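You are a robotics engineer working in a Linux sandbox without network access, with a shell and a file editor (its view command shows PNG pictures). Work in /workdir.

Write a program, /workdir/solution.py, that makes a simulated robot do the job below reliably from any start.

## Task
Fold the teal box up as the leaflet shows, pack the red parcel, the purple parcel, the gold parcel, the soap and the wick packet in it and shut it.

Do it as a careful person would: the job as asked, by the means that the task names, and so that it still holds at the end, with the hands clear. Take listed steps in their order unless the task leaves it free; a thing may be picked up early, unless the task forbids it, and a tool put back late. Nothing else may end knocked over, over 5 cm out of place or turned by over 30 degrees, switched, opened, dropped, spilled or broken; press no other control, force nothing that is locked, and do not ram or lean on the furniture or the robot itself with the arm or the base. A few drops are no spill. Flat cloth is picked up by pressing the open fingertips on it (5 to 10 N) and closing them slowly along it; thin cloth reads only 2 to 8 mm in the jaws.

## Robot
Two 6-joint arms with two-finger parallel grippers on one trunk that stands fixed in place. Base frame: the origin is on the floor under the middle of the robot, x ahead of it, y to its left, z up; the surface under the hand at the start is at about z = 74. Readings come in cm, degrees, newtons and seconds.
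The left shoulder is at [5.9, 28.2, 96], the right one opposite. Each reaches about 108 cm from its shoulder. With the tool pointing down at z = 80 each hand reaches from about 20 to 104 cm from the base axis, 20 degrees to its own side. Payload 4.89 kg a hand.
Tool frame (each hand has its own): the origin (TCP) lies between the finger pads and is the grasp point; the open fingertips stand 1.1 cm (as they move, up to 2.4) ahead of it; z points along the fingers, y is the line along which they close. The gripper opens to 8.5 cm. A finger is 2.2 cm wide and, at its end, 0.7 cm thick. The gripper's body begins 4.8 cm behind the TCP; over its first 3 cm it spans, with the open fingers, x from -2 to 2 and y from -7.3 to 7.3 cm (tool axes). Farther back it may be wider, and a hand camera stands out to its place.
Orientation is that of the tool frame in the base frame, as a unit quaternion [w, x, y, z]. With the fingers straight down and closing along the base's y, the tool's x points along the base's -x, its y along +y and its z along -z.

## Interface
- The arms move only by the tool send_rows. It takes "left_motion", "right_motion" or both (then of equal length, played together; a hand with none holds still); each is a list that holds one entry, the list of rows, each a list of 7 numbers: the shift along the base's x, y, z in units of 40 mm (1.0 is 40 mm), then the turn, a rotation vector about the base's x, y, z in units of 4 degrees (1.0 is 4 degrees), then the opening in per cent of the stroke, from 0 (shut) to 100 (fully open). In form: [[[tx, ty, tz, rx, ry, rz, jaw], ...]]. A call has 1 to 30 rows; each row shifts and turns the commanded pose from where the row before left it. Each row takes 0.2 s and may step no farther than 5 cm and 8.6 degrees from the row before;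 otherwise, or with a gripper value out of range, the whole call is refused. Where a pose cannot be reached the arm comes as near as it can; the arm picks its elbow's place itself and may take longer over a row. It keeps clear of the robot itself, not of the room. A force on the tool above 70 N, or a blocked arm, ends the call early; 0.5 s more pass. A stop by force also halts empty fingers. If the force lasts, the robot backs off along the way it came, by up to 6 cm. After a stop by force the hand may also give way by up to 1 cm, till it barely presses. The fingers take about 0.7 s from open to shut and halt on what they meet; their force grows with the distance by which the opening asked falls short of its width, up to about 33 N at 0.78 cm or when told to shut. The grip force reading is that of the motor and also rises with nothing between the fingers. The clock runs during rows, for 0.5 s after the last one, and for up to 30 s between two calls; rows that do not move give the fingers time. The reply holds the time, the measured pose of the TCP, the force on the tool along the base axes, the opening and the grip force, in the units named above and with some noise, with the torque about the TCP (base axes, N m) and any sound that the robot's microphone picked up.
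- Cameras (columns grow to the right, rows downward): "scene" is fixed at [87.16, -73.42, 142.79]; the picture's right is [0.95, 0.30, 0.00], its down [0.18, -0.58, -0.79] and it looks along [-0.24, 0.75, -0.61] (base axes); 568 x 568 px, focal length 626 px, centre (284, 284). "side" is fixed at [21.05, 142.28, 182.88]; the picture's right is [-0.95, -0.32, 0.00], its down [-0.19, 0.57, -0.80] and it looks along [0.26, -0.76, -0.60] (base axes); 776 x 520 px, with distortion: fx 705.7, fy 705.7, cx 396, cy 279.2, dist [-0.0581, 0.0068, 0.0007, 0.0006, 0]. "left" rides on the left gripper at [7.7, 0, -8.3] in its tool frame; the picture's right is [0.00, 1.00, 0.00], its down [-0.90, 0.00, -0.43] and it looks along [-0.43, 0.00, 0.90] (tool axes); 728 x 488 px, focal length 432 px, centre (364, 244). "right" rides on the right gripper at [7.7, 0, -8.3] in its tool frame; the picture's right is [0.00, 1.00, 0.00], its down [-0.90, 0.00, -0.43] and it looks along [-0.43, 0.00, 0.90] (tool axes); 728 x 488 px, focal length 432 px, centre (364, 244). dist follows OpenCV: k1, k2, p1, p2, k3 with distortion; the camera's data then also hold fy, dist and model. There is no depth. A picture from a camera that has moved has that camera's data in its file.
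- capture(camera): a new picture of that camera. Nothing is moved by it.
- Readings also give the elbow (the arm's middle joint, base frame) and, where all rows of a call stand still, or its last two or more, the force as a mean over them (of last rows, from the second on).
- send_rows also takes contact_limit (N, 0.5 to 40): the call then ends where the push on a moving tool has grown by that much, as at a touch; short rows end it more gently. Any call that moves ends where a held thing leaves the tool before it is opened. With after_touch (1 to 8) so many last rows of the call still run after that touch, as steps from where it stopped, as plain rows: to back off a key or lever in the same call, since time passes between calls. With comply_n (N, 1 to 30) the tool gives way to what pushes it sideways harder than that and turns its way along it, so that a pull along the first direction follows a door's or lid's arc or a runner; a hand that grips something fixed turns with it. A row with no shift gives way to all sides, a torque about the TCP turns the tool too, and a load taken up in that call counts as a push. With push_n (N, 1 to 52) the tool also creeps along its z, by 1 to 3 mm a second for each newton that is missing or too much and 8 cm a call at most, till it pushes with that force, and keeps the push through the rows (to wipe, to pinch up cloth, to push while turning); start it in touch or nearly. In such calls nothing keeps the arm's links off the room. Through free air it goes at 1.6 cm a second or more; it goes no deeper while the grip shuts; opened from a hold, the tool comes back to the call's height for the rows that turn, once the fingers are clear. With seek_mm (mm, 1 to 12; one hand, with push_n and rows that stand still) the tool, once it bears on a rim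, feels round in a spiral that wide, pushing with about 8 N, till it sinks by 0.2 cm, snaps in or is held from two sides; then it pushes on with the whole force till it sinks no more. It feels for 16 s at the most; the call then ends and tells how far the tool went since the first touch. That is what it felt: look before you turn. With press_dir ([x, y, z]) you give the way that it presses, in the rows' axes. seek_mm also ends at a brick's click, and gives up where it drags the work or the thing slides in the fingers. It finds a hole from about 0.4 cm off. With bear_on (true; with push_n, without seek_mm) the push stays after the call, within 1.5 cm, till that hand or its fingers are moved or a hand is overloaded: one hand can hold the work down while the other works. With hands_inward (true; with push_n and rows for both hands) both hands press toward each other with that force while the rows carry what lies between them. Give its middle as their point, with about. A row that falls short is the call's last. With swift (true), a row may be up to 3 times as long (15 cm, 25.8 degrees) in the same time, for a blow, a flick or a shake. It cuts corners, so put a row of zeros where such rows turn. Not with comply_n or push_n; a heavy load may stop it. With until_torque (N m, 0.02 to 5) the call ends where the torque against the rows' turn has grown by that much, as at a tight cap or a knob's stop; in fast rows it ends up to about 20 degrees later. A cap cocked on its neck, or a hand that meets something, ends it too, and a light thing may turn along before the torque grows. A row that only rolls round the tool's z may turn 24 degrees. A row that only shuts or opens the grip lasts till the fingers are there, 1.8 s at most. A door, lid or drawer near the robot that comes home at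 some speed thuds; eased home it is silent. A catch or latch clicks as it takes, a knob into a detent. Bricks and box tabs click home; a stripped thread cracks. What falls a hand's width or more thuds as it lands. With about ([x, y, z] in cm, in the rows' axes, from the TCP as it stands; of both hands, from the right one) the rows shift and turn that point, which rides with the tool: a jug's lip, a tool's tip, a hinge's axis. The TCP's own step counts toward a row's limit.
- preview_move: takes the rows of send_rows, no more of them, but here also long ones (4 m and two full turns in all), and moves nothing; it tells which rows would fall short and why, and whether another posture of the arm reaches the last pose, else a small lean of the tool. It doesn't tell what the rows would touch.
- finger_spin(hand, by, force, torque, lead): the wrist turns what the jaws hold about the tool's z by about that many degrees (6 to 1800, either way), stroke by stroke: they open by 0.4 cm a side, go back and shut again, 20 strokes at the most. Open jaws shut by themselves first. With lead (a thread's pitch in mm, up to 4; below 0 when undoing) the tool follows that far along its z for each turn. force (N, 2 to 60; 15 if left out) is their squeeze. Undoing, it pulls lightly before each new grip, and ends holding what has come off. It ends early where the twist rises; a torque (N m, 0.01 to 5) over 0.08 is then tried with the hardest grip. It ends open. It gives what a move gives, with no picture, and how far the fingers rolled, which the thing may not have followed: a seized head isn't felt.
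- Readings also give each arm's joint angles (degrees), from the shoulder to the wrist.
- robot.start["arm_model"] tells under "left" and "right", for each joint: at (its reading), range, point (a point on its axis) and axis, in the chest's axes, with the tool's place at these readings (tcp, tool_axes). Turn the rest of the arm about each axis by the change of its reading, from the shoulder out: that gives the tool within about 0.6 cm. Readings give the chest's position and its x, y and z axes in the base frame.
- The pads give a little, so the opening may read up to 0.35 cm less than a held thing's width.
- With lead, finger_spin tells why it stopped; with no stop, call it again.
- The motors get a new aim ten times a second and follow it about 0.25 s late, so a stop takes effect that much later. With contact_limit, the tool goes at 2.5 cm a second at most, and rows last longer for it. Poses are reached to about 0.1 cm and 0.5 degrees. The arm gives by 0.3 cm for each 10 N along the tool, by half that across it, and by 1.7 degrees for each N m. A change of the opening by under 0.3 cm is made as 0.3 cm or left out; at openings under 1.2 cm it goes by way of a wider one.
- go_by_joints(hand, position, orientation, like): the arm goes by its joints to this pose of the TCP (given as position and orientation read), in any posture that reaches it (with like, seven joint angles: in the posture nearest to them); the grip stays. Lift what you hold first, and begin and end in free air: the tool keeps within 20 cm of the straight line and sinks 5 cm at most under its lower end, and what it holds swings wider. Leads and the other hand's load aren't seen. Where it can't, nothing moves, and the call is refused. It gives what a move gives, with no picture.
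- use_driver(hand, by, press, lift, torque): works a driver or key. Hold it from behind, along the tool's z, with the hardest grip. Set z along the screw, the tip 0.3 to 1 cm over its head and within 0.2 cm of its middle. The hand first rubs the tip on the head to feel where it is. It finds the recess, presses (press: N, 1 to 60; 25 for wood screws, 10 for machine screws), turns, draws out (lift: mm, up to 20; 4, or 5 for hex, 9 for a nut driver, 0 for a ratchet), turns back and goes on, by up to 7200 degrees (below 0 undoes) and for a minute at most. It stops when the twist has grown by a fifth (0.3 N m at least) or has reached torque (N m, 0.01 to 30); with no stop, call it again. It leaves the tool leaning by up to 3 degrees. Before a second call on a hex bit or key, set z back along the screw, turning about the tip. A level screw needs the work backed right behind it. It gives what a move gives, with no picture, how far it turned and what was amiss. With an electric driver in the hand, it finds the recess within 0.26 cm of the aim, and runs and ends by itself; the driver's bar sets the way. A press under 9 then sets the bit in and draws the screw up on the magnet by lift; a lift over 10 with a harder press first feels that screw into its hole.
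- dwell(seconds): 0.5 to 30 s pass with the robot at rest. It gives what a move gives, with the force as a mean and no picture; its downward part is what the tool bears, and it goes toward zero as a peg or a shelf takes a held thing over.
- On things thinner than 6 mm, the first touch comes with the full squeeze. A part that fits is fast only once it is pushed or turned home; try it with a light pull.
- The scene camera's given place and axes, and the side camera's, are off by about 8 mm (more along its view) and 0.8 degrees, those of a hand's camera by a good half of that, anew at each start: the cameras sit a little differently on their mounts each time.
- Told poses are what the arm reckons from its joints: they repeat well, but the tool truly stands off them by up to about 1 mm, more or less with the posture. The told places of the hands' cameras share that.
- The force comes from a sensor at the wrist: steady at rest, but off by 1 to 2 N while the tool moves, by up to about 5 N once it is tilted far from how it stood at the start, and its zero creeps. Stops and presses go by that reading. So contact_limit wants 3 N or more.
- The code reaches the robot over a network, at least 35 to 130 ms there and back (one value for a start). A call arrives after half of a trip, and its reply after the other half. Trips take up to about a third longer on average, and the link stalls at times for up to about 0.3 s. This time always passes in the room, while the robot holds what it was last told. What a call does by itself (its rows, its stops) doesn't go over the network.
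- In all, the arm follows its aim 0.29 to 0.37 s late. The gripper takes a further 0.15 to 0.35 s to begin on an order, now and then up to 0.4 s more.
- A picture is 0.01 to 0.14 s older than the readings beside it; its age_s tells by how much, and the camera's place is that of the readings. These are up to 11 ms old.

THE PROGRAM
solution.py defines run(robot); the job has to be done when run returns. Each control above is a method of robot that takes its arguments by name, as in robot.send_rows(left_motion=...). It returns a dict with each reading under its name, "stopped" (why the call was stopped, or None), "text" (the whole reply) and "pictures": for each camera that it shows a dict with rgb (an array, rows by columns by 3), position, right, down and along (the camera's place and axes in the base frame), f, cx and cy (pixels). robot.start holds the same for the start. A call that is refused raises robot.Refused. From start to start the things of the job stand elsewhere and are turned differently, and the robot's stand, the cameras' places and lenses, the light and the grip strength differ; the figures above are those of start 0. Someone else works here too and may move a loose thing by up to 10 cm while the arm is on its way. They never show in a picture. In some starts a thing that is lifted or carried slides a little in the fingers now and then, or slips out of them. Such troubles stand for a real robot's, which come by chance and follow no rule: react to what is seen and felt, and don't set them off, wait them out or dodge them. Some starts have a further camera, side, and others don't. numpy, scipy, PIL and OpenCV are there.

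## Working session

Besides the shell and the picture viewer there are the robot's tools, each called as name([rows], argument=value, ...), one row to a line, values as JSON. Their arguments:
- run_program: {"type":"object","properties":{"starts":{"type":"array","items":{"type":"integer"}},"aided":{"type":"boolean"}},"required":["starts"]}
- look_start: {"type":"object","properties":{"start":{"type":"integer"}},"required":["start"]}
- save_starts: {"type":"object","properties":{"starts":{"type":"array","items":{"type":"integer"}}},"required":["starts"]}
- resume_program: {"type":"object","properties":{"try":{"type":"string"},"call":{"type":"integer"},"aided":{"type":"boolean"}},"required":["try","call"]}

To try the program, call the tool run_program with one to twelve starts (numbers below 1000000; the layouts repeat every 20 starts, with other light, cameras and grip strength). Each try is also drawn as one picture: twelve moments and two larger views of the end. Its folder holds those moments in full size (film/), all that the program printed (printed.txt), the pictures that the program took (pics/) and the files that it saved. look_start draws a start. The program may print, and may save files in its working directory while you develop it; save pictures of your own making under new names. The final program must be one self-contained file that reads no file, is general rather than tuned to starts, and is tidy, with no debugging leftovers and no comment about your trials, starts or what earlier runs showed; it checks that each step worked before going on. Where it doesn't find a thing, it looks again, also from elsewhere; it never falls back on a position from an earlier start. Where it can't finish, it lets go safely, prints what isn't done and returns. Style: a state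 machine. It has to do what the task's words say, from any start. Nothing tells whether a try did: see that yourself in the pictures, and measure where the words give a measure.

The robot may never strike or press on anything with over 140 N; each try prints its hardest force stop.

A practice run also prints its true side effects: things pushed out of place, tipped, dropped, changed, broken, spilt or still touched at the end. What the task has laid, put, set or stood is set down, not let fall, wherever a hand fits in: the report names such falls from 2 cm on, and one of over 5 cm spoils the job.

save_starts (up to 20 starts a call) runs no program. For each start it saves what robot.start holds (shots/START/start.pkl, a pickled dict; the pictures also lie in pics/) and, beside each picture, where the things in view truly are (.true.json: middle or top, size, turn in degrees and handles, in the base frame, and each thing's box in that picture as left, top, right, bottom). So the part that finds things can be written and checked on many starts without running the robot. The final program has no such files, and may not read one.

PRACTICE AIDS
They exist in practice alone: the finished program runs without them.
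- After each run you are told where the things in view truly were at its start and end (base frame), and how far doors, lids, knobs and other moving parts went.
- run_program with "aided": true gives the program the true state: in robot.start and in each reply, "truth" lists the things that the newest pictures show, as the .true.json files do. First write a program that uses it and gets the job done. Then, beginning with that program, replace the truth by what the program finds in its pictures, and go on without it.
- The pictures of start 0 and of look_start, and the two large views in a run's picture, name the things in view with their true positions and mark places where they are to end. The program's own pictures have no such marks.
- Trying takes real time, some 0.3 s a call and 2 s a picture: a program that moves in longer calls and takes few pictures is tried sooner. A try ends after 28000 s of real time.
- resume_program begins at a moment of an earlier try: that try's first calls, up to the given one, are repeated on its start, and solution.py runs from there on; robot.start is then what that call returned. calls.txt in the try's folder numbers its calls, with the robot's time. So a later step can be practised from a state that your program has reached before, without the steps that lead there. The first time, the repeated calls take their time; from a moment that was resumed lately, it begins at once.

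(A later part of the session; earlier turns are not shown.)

run_program(starts=[22,25,31,38], aided=true)

```text
start 22: the program crashed; ended at 12 s after 12 calls; force stops 0; side effects: none; picture: runs/033_start22/film.png
truly, at the start (base frame, cm): teal box middle [78.1, -23.9, 74.1], turned 10.0 degrees; red parcel middle [62.9, -52.9, 75.7], turned 5.0 degrees; teal box inside top [78.1, -23.8, 74.3], turned 10.0 degrees; purple parcel middle [90.1, -50.3, 75.7], turned 111.0 degrees; gold parcel middle [63.0, 33.1, 75.7], turned 93.0 degrees; soap middle [73.8, -52.6, 75.5], turned -19.0 degrees; wick packet middle [64.0, 18.7, 75.5], turned 91.0 degrees; teal box left front ear middle [65.9, -39.0, 74.1], turned to 0.0 degrees (shut 90.0, open 0.0); teal box left side middle [63.7, -26.5, 74.1], turned to 0.0 degrees (shut 90.0, open 0.0); teal box left lid wing middle [60.3, -1.6, 74.1], turned to 0.0 degrees (shut 90.0, open 0.0); teal box front wall middle [80.3, -36.4, 74.1], turned to -0.0 degrees (shut 90.0, open 0.0); teal box wall top middle [80.8, -39.1, 74.1], turned to -0.0 degrees (shut 90.0, open 0.0); teal box inner wall middle [81.2, -41.8, 74.1], turned to 0.0 degrees (shut 90.0, open 0.0); teal box lid flap middle [71.8, 11.9, 74.1], turned to 0.0 degrees (shut 90.0, open 0.0); teal box left back ear middle [61.6, -14.1, 74.1], turned to 0.0 degrees (shut 90.0, open 0.0); teal box lid middle [73.8, 0.4, 74.1], turned to 0.0 degrees (shut 90.0, open 0.0)
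truly, at the end (base frame, cm): teal box middle [78.1, -23.9, 74.1], turned 10.0 degrees; red parcel middle [62.9, -52.9, 75.7], turned 5.0 degrees; teal box inside top [78.1, -23.8, 74.3], turned 10.0 degrees; purple parcel middle [90.1, -50.3, 75.7], turned 111.0 degrees; gold parcel middle [63.0, 33.1, 75.7], turned 93.0 degrees; soap middle [73.8, -52.6, 75.5], turned -19.0 degrees; wick packet middle [64.0, 18.7, 75.5], turned 91.0 degrees; teal box lid middle [73.8, 0.4, 74.1], turned to 0.0 degrees (shut 90.0, open 0.0); teal box left lid wing middle [60.3, -1.6, 74.1], turned to 0.0 degrees (shut 90.0, open 0.0); teal box lid flap middle [71.8, 11.9, 74.1], turned to 0.0 degrees (shut 90.0, open 0.0); teal box back wall middle [75.9, -11.5, 74.1], turned to -0.0 degrees (shut 90.0, open 0.0); teal box left back ear middle [61.6, -14.1, 74.1], turned to 0.0 degrees (shut 90.0, open 0.0); teal box right lid wing middle [87.2, 3.1, 74.1], turned to 0.0 degrees (shut 90.0, open 0.0); teal box right back ear middle [90.3, -9.0, 74.1], turned to 0.0 degrees (shut 90.0, open 0.0); teal box left side middle [63.7, -26.5, 74.1], turned to 0.0 degrees (shut 90.0, open 0.0); teal box inner wall middle [81.2, -41.8, 74.1], turned to 0.0 degrees (shut 90.0, open 0.0)
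truly, parts that move: teal box left front ear turns from 90 (shut) to 0 (open) degrees: 0 at the start, 0 to 0 on the way, 0 at the end; teal box left side turns from 90 (shut) to 0 (open) degrees: 0 at the start, 0 to 0 on the way, 0 at the end; teal box left lid wing turns from 90 (shut) to 0 (open) degrees: 0 at the start, 0 to 0 on the way, 0 at the end; teal box front wall turns from 90 (shut) to 0 (open) degrees: -0 at the start, -0 to -0 on the way, -0 at the end; teal box wall top turns from 90 (shut) to 0 (open) degrees: -0 at the start, -0 to -0 on the way, -0 at the end; teal box inner wall turns from 90 (shut) to 0 (open) degrees: 0 at the start, 0 to 0 on the way, 0 at the end; teal box lid flap turns from 90 (shut) to 0 (open) degrees: 0 at the start, 0 to 0 on the way, 0 at the end; teal box left back ear turns from 90 (shut) to 0 (open) degrees: 0 at the start, 0 to 0 on the way, 0 at the end
Traceback (most recent call last):
  File "solution.py", line 203, in run
    A.travel({LEFT:[at((-8,21,30),down(70,10,-110),CAM,8.5)],RIGHT:[at((-2,-36,45),down(0),CAM,8.5)]})
    ~~~~~~~~^^^^^^^^^^^^^^^^^^^^^^^^^^^^^^^^^^^^^^^^^^^^^^^^^^^^^^^^^^^^^^^^^^^^^^^^^^^^^^^^^^^^^^^^^^
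  File "solution.py", line 188, in travel
    stopped = self.go(paths, wait=0.4, **options)
  File "solution.py", line 172, in go
    raise Trouble('a pose is out of reach')
<run_path>.Trouble: a pose is out of reach

start 25: the program crashed; ended at 16 s after 14 calls; force stops 0; side effects: none; picture: runs/033_start25/film.png
truly, at the start (base frame, cm): teal box middle [71.8, -16.0, 74.1], turned -17.0 degrees; red parcel middle [94.2, -35.3, 75.7], turned 129.0 degrees; teal box inside top [71.8, -15.8, 74.3], turned -17.0 degrees; purple parcel middle [68.1, -43.4, 75.7], turned 116.0 degrees; gold parcel middle [60.4, 33.7, 75.7], turned -146.0 degrees; soap middle [57.0, -52.3, 75.5], turned 128.0 degrees; wick packet middle [87.2, 32.4, 75.5], turned -157.0 degrees; teal box left front ear middle [54.2, -24.0, 74.1], turned to 0.0 degrees (shut 90.0, open 0.0); teal box inner wall middle [66.6, -33.4, 74.1], turned to 0.0 degrees (shut 90.0, open 0.0); teal box wall top middle [67.4, -30.8, 74.1], turned to -0.0 degrees (shut 90.0, open 0.0); teal box front wall middle [68.2, -28.1, 74.1], turned to -0.0 degrees (shut 90.0, open 0.0); teal box left side middle [57.8, -11.8, 74.1], turned to 0.0 degrees (shut 90.0, open 0.0); teal box left lid wing middle [65.9, 11.9, 74.1], turned to 0.0 degrees (shut 90.0, open 0.0); teal box right front ear middle [82.2, -32.4, 74.1], turned to 0.0 degrees (shut 90.0, open 0.0); teal box left back ear middle [61.4, 0.2, 74.1], turned to 0.0 degrees (shut 90.0, open 0.0); teal box right side middle [85.8, -20.1, 74.1], turned to 0.0 degrees (shut 90.0, open 0.0)
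truly, at the end (base frame, cm): teal box middle [71.8, -16.0, 74.1], turned -17.0 degrees; red parcel middle [94.2, -35.3, 75.7], turned 129.0 degrees; teal box inside top [71.8, -15.8, 74.3], turned -17.0 degrees; purple parcel middle [68.1, -43.4, 75.7], turned 116.0 degrees; gold parcel middle [60.4, 33.7, 75.7], turned -146.0 degrees; soap middle [57.0, -52.3, 75.5], turned 128.0 degrees; wick packet middle [87.2, 32.4, 75.5], turned -157.0 degrees; teal box front wall middle [68.2, -28.1, 74.1], turned to -0.0 degrees (shut 90.0, open 0.0); teal box wall top middle [67.4, -30.8, 74.1], turned to -0.0 degrees (shut 90.0, open 0.0); teal box inner wall middle [66.6, -33.4, 74.1], turned to 0.0 degrees (shut 90.0, open 0.0); teal box left front ear middle [54.2, -24.0, 74.1], turned to 0.0 degrees (shut 90.0, open 0.0); teal box left side middle [57.8, -11.8, 74.1], turned to 0.0 degrees (shut 90.0, open 0.0); teal box right front ear middle [82.2, -32.4, 74.1], turned to 0.0 degrees (shut 90.0, open 0.0); teal box right side middle [85.8, -20.1, 74.1], turned to 0.0 degrees (shut 90.0, open 0.0); teal box back wall middle [75.4, -3.9, 74.1], turned to -0.0 degrees (shut 90.0, open 0.0); teal box left back ear middle [61.4, 0.2, 74.1], turned to 0.0 degrees (shut 90.0, open 0.0)
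truly, parts that move: teal box left front ear turns from 90 (shut) to 0 (open) degrees: 0 at the start, 0 to 0 on the way, 0 at the end; teal box inner wall turns from 90 (shut) to 0 (open) degrees: 0 at the start, 0 to 0 on the way, 0 at the end; teal box wall top turns from 90 (shut) to 0 (open) degrees: -0 at the start, -0 to -0 on the way, -0 at the end; teal box front wall turns from 90 (shut) to 0 (open) degrees: -0 at the start, -0 to -0 on the way, -0 at the end; teal box left side turns from 90 (shut) to 0 (open) degrees: 0 at the start, 0 to 0 on the way, 0 at the end; teal box left lid wing turns from 90 (shut) to 0 (open) degrees: 0 at the start, 0 to 0 on the way, 0 at the end; teal box right front ear turns from 90 (shut) to 0 (open) degrees: 0 at the start, 0 to 0 on the way, 0 at the end; teal box left back ear turns from 90 (shut) to 0 (open) degrees: 0 at the start, 0 to 0 on the way, 0 at the end
Traceback (most recent call last):
  File "solution.py", line 205, in run
    A.travel({LEFT:[at((-2,48,45),down(0),CAM,8.5)],RIGHT:[at((-8,-3,30),down(-70,10,110),CAM,8.5)]})
    ~~~~~~~~^^^^^^^^^^^^^^^^^^^^^^^^^^^^^^^^^^^^^^^^^^^^^^^^^^^^^^^^^^^^^^^^^^^^^^^^^^^^^^^^^^^^^^^^^
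  File "solution.py", line 188, in travel
    stopped = self.go(paths, wait=0.4, **options)
  File "solution.py", line 172, in go
    raise Trouble('a pose is out of reach')
<run_path>.Trouble: a pose is out of reach

start 31: the program crashed; ended at 17 s after 14 calls; force stops 0; side effects: none; picture: runs/033_start31/film.png
truly, at the start (base frame, cm): teal box middle [73.5, 5.8, 74.1], turned -15.0 degrees; red parcel middle [57.8, -21.2, 75.7], turned 82.0 degrees; teal box inside top [73.5, 6.0, 74.3], turned -15.0 degrees; purple parcel middle [71.1, -31.4, 75.7], turned 120.0 degrees; gold parcel middle [57.7, 45.6, 75.7], turned -87.0 degrees; soap middle [85.6, -20.1, 75.5], turned -134.0 degrees; wick packet middle [76.6, 54.4, 75.5], turned -119.0 degrees; teal box left lid wing middle [66.7, 33.5, 74.1], turned to 0.0 degrees (shut 90.0, open 0.0); teal box inner wall middle [68.8, -11.7, 74.1], turned to 0.0 degrees (shut 90.0, open 0.0); teal box wall top middle [69.5, -9.1, 74.1], turned to -0.0 degrees (shut 90.0, open 0.0); teal box lid middle [79.8, 29.7, 74.1], turned to 0.0 degrees (shut 90.0, open 0.0); teal box lid flap middle [82.7, 41.0, 74.1], turned to 0.0 degrees (shut 90.0, open 0.0); teal box front wall middle [70.2, -6.4, 74.1], turned to -0.0 degrees (shut 90.0, open 0.0); teal box left back ear middle [62.5, 21.7, 74.1], turned to 0.0 degrees (shut 90.0, open 0.0); teal box left front ear middle [56.1, -2.8, 74.1], turned to 0.0 degrees (shut 90.0, open 0.0); teal box back wall middle [76.7, 18.0, 74.1], turned to -0.0 degrees (shut 90.0, open 0.0)
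truly, at the end (base frame, cm): teal box middle [73.5, 5.8, 74.1], turned -15.0 degrees; red parcel middle [57.8, -21.2, 75.7], turned 82.0 degrees; teal box inside top [73.5, 6.0, 74.3], turned -15.0 degrees; purple parcel middle [71.1, -31.4, 75.7], turned 120.0 degrees; gold parcel middle [57.7, 45.6, 75.7], turned -87.0 degrees; soap middle [85.6, -20.1, 75.5], turned -134.0 degrees; wick packet middle [76.6, 54.4, 75.5], turned -119.0 degrees; teal box front wall middle [70.2, -6.4, 74.1], turned to -0.0 degrees (shut 90.0, open 0.0); teal box wall top middle [69.5, -9.1, 74.1], turned to -0.0 degrees (shut 90.0, open 0.0); teal box inner wall middle [68.8, -11.7, 74.1], turned to 0.0 degrees (shut 90.0, open 0.0); teal box left front ear middle [56.1, -2.8, 74.1], turned to 0.0 degrees (shut 90.0, open 0.0); teal box left side middle [59.3, 9.6, 74.1], turned to 0.0 degrees (shut 90.0, open 0.0); teal box right front ear middle [84.3, -10.2, 74.1], turned to 0.0 degrees (shut 90.0, open 0.0); teal box right side middle [87.6, 2.1, 74.1], turned to 0.0 degrees (shut 90.0, open 0.0); teal box back wall middle [76.7, 18.0, 74.1], turned to -0.0 degrees (shut 90.0, open 0.0); teal box left back ear middle [62.5, 21.7, 74.1], turned to 0.0 degrees (shut 90.0, open 0.0)
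truly, parts that move: teal box left lid wing turns from 90 (shut) to 0 (open) degrees: 0 at the start, 0 to 0 on the way, 0 at the end; teal box inner wall turns from 90 (shut) to 0 (open) degrees: 0 at the start, 0 to 0 on the way, 0 at the end; teal box wall top turns from 90 (shut) to 0 (open) degrees: -0 at the start, -0 to -0 on the way, -0 at the end; teal box lid turns from 90 (shut) to 0 (open) degrees: 0 at the start, 0 to 0 on the way, 0 at the end; teal box lid flap turns from 90 (shut) to 0 (open) degrees: 0 at the start, 0 to 0 on the way, 0 at the end; teal box front wall turns from 90 (shut) to 0 (open) degrees: -0 at the start, -0 to -0 on the way, -0 at the end; teal box left back ear turns from 90 (shut) to 0 (open) degrees: 0 at the start, 0 to 0 on the way, 0 at the end; teal box left front ear turns from 90 (shut) to 0 (open) degrees: 0 at the start, 0 to 0 on the way, 0 at the end
Traceback (most recent call last):
  File "solution.py", line 205, in run
    A.travel({LEFT:[at((-2,48,45),down(0),CAM,8.5)],RIGHT:[at((-8,-3,30),down(-70,10,110),CAM,8.5)]})
    ~~~~~~~~^^^^^^^^^^^^^^^^^^^^^^^^^^^^^^^^^^^^^^^^^^^^^^^^^^^^^^^^^^^^^^^^^^^^^^^^^^^^^^^^^^^^^^^^^
  File "solution.py", line 188, in travel
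    stopped = self.go(paths, wait=0.4, **options)
  File "solution.py", line 172, in go
    raise Trouble('a pose is out of reach')
<run_path>.Trouble: a pose is out of reach

start 38: the program ran to its end; ended at 17 s after 15 calls; force stops 0; side effects: none; picture: runs/033_start38/film.png
truly, at the start (base frame, cm): teal box middle [57.8, -3.4, 74.1], turned 26.0 degrees; red parcel middle [41.7, -37.0, 75.7], turned -37.0 degrees; teal box inside top [57.7, -3.3, 74.3], turned 26.0 degrees; purple parcel middle [61.1, -37.8, 75.7], turned -91.0 degrees; gold parcel middle [52.7, 51.6, 75.7], turned -142.0 degrees; soap middle [69.3, -31.5, 75.5], turned -56.0 degrees; wick packet middle [66.5, 41.3, 75.5], turned -41.0 degrees; teal box right lid wing middle [59.2, 25.1, 74.1], turned to 0.0 degrees (shut 90.0, open 0.0); teal box lid middle [47.0, 18.8, 74.1], turned to 0.0 degrees (shut 90.0, open 0.0); teal box right back ear middle [65.5, 14.2, 74.1], turned to 0.0 degrees (shut 90.0, open 0.0); teal box lid flap middle [42.0, 29.3, 74.1], turned to 0.0 degrees (shut 90.0, open 0.0); teal box left front ear middle [50.2, -21.3, 74.1], turned to 0.0 degrees (shut 90.0, open 0.0); teal box inner wall middle [65.7, -19.8, 74.1], turned to 0.0 degrees (shut 90.0, open 0.0); teal box back wall middle [52.3, 7.9, 74.1], turned to -0.0 degrees (shut 90.0, open 0.0); teal box wall top middle [64.5, -17.3, 74.1], turned to -0.0 degrees (shut 90.0, open 0.0); teal box front wall middle [63.3, -14.8, 74.1], turned to -0.0 degrees (shut 90.0, open 0.0)
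truly, at the end (base frame, cm): teal box middle [57.8, -3.4, 74.1], turned 26.0 degrees; red parcel middle [41.7, -37.0, 75.7], turned -37.0 degrees; teal box inside top [57.7, -3.3, 74.3], turned 26.0 degrees; purple parcel middle [61.1, -37.8, 75.7], turned -91.0 degrees; gold parcel middle [52.7, 51.6, 75.7], turned -142.0 degrees; soap middle [69.3, -31.5, 75.5], turned -56.0 degrees; wick packet middle [66.5, 41.3, 75.5], turned -41.0 degrees; teal box front wall middle [63.3, -14.8, 74.1], turned to -0.0 degrees (shut 90.0, open 0.0); teal box wall top middle [64.5, -17.3, 74.1], turned to -0.0 degrees (shut 90.0, open 0.0); teal box left front ear middle [50.2, -21.3, 74.1], turned to 0.0 degrees (shut 90.0, open 0.0); teal box inner wall middle [65.7, -19.8, 74.1], turned to 0.0 degrees (shut 90.0, open 0.0); teal box left side middle [44.6, -9.8, 74.1], turned to 0.0 degrees (shut 90.0, open 0.0); teal box right front ear middle [76.5, -8.6, 74.1], turned to 0.0 degrees (shut 90.0, open 0.0); teal box back wall middle [52.3, 7.9, 74.1], turned to -0.0 degrees (shut 90.0, open 0.0); teal box right side middle [71.0, 2.9, 74.1], turned to 0.0 degrees (shut 90.0, open 0.0); teal box left back ear middle [39.2, 1.5, 74.1], turned to 0.0 degrees (shut 90.0, open 0.0)
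truly, parts that move: teal box right lid wing turns from 90 (shut) to 0 (open) degrees: 0 at the start, 0 to 0 on the way, 0 at the end; teal box lid turns from 90 (shut) to 0 (open) degrees: 0 at the start, 0 to 0 on the way, 0 at the end; teal box right back ear turns from 90 (shut) to 0 (open) degrees: 0 at the start, 0 to 0 on the way, 0 at the end; teal box lid flap turns from 90 (shut) to 0 (open) degrees: 0 at the start, 0 to 0 on the way, 0 at the end; teal box left front ear turns from 90 (shut) to 0 (open) degrees: 0 at the start, 0 to 0 on the way, 0 at the end; teal box inner wall turns from 90 (shut) to 0 (open) degrees: 0 at the start, 0 to 0 on the way, 0 at the end; teal box back wall turns from 90 (shut) to 0 (open) degrees: -0 at the start, -0 to -0 on the way, -0 at the end; teal box wall top turns from 90 (shut) to 0 (open) degrees: -0 at the start, -0 to -0 on the way, -0 at the end
{'name': 'teal box', 'centre': [57.8, -3.4, 74.1], 'size': [24.3, 20.3, 0.3], 'yaw': 26.0, 'tilt': 0, 'foot_top_z': [74.0, 74.3]}
```

```bash
cd /workdir && ls && cat src/a_base.py && ls runs | tail -20
```

```text
kin.py
lib0.py
lib1.py
mk.sh
pics
runs
shots
solution.py
src
start0
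tmp
tools.py
"""Fold the teal mailer box, pack five things in it and shut it.

Lengths are in cm, angles in degrees, forces in N.  Moves are written in the
box frame: its origin is on the table under the middle of the box floor, u runs
along the front wall away from the robot, v runs toward the lid and z is up.
"""
import math
import re

import cv2
import numpy as np
from scipy.optimize import minimize
from scipy.spatial.transform import Rotation

LEFT, RIGHT = HANDS = ('left', 'right')
X, Y, Z = np.eye(3)


class Trouble(Exception):
    """A step did not do what it should."""


# --------------------------------------------------------------------- geometry

def vec(*parts):
    return np.array(parts, float)


def unit(v):
    return np.asarray(v, float) / np.linalg.norm(v)


def cos_sin(angle):
    return math.cos(math.radians(angle)), math.sin(math.radians(angle))


def rot(axis, angle):
    return Rotation.from_rotvec(unit(axis) * math.radians(angle)).as_matrix()


def wrap(angle, period=360):
    return (angle + period / 2) % period - period / 2


def down(yaw=0, tilt=0, toward=0):
    """Tool pointing down, rolled by yaw, its tip then swung toward a bearing."""
    bearing = vec(*cos_sin(toward), 0)
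    return rot(np.cross(bearing, Z), tilt) @ rot(Z, yaw) @ np.diag([-1., 1., -1.])


class Frame:
    """An upright frame, given by its origin and yaw in the base frame."""

    def __init__(self, origin, yaw):
        self.origin, self.yaw, self.axes = np.array(origin, float), yaw, rot(Z, yaw)

    def to_base(self, points):
        return self.origin + np.asarray(points, float) @ self.axes.T

    def from_base(self, points):
        return (np.asarray(points, float) - self.origin) @ self.axes


# ------------------------------------------------------------------ the gripper

STROKE = 8.5
TIP = vec(0, 0, 2.36)
SHUT_FINGERS = np.array([[x, y * half, z] for x in (-1.1, 1.1) for y in (-1, 1)
                         for half, z in ((0.7, 2.36), (1.5, 1.46))])


def tip_length(opening):
    """How far the fingertips stand ahead of the TCP."""
    return float(np.interp(opening, [0, 2, 4, 6, 8.5], [2.36, 2.33, 2.15, 1.85, 1.15]))


def fingertip(opening, side):
    """Corners of one open fingertip in the tool frame."""
    return np.array([[x, side * (opening / 2 + y), tip_length(opening)]
                     for x in (-1.1, 1.1) for y in (0, 0.7)])


def at(point, turn, offset=TIP, opening=0):
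    """Waypoint that puts the tool point `offset` on `point`."""
    return np.asarray(point, float) - turn @ offset, turn, opening


def touching(point, normal, turn, gap=0):
    """Waypoint that rests the shut fingers on a plane, centred on `point`."""
    depth = np.max(-((SHUT_FINGERS - TIP) @ turn.T) @ normal)
    return at(point + normal * (depth + gap), turn)


def shifted(waypoint, shift):
    return (waypoint[0] + np.asarray(shift, float), *waypoint[1:])


class Arms:
    """Turns waypoints (position, turn, opening) in the box frame into rows."""

    GIVE = 0.034

    def __init__(self, robot):
        self.robot, self.reading = robot, robot.start
        self.frame = Frame((0, 0, 0), 0)
        self.aims, self.openings, self.clicks = {}, {}, 0
        for hand in HANDS:
            self.settle(hand)
            width = min(STROKE, self.reading[hand + '_grip_width'])
            self.openings[hand] = width if width > 0.3 else 0

    def measured(self, hand):
        w, x, y, z = self.reading[hand + '_orientation']
        return (np.array(self.reading[hand + '_position'], float),
                Rotation.from_quat([x, y, z, w]).as_matrix())

    def settle(self, hand):
        """Take the measured pose as the one that the next rows start from."""
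        self.aims[hand] = self.measured(hand)

    def position(self, hand):
        return self.frame.from_base(self.measured(hand)[0])

    def turn(self, hand):
        return self.frame.axes.T @ self.measured(hand)[1]

    def aim(self, hand, shift=(0, 0, 0)):
        position, turn = self.aims[hand]
        return self.frame.from_base(position) + shift, self.frame.axes.T @ turn, self.openings[hand]

    def force(self, hand):
        force = self.reading.get(hand + '_mean force') or self.reading[hand + '_force']
        return self.frame.axes.T @ np.array(force, float)

    def steps(self, hand, waypoints, step, swing):
        (position, turn), poses = self.aims[hand], []
        for goal, goal_turn, opening in waypoints:
            goal, goal_turn = self.frame.to_base(goal), self.frame.axes @ goal_turn
            shift, twist = goal - position, Rotation.from_matrix(goal_turn @ turn.T).as_rotvec()
            count = math.ceil(max(1, np.linalg.norm(shift) / step, np.degrees(np.linalg.norm(twist)) / swing))
            poses += [(position + shift * k, Rotation.from_rotvec(twist * k).as_matrix() @ turn, opening)
                      for k in np.arange(1, count + 1) / count]
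            position, turn = goal, goal_turn
        return poses

    def rows(self, hand, poses):
        rows = []
        for position, turn, opening in poses:
            last_position, last_turn = self.aims[hand]
            twist = Rotation.from_matrix(turn @ last_turn.T).as_rotvec(degrees=True)
            jaw = np.clip(100 * opening / STROKE, 0, 100)
            rows.append([float(value) for value in (*(position - last_position) / 4, *twist / 4, jaw)])
            self.aims[hand], self.openings[hand] = (position, turn), opening
        return rows

    def go(self, paths, step=4.5, swing=8.0, wait=0.0, carrying=False, **options):
        """Play the paths {hand: waypoints} together; tell whether a touch or a slip ended them."""
        poses = {hand: self.steps(hand, path, step, swing) for hand, path in paths.items()}
        count = max(map(len, poses.values())) + round(wait / 0.2)
        poses = {hand: path + path[-1:] * (count - len(path)) for hand, path in poses.items()}
        done = 0
        while done < count:
            motions = {hand + '_motion': [self.rows(hand, path[done:done + 30])] for hand, path in poses.items()}
            self.reading = self.robot.send_rows(**motions, **options)
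            stop, text = self.reading['stopped'], self.reading['text']
            self.clicks += sum(line.count('click') for line in text.split('\n') if line.startswith('heard'))
            if stop or 'out of reach' in text or 'push_n' in options:
                for hand in paths:
                    self.settle(hand)
            if not stop:
                if 'out of reach' in text:
                    raise Trouble('a pose is out of reach')
                done += 30
            elif 'held thing' in stop and not carrying:
                row = re.search(r'row (\d+)', stop)
                done += max(1, int(row.group(1)) - 1) if row else 30
            elif 'held thing' in stop or 'as was asked' in stop:
                return True
            else:
                raise Trouble(stop)
        return False

    def move(self, hand, *waypoints, **options):
        return self.go({hand: waypoints}, **options)

    def travel(self, paths, **options):
        """Move through free air and come to rest."""
        stopped = self.go(paths, wait=0.4, **options)
        for hand in paths:
            self.settle(hand)
        return stopped
017_start1
018_start1
019_start1
020_start1
021_start1
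022_start1
023_start1
024_start1
025_start1
026_start1
027_start1
028_start1
029_start1
030_start1
031_start1
032_start1
033_start22
033_start25
033_start31
033_start38
```

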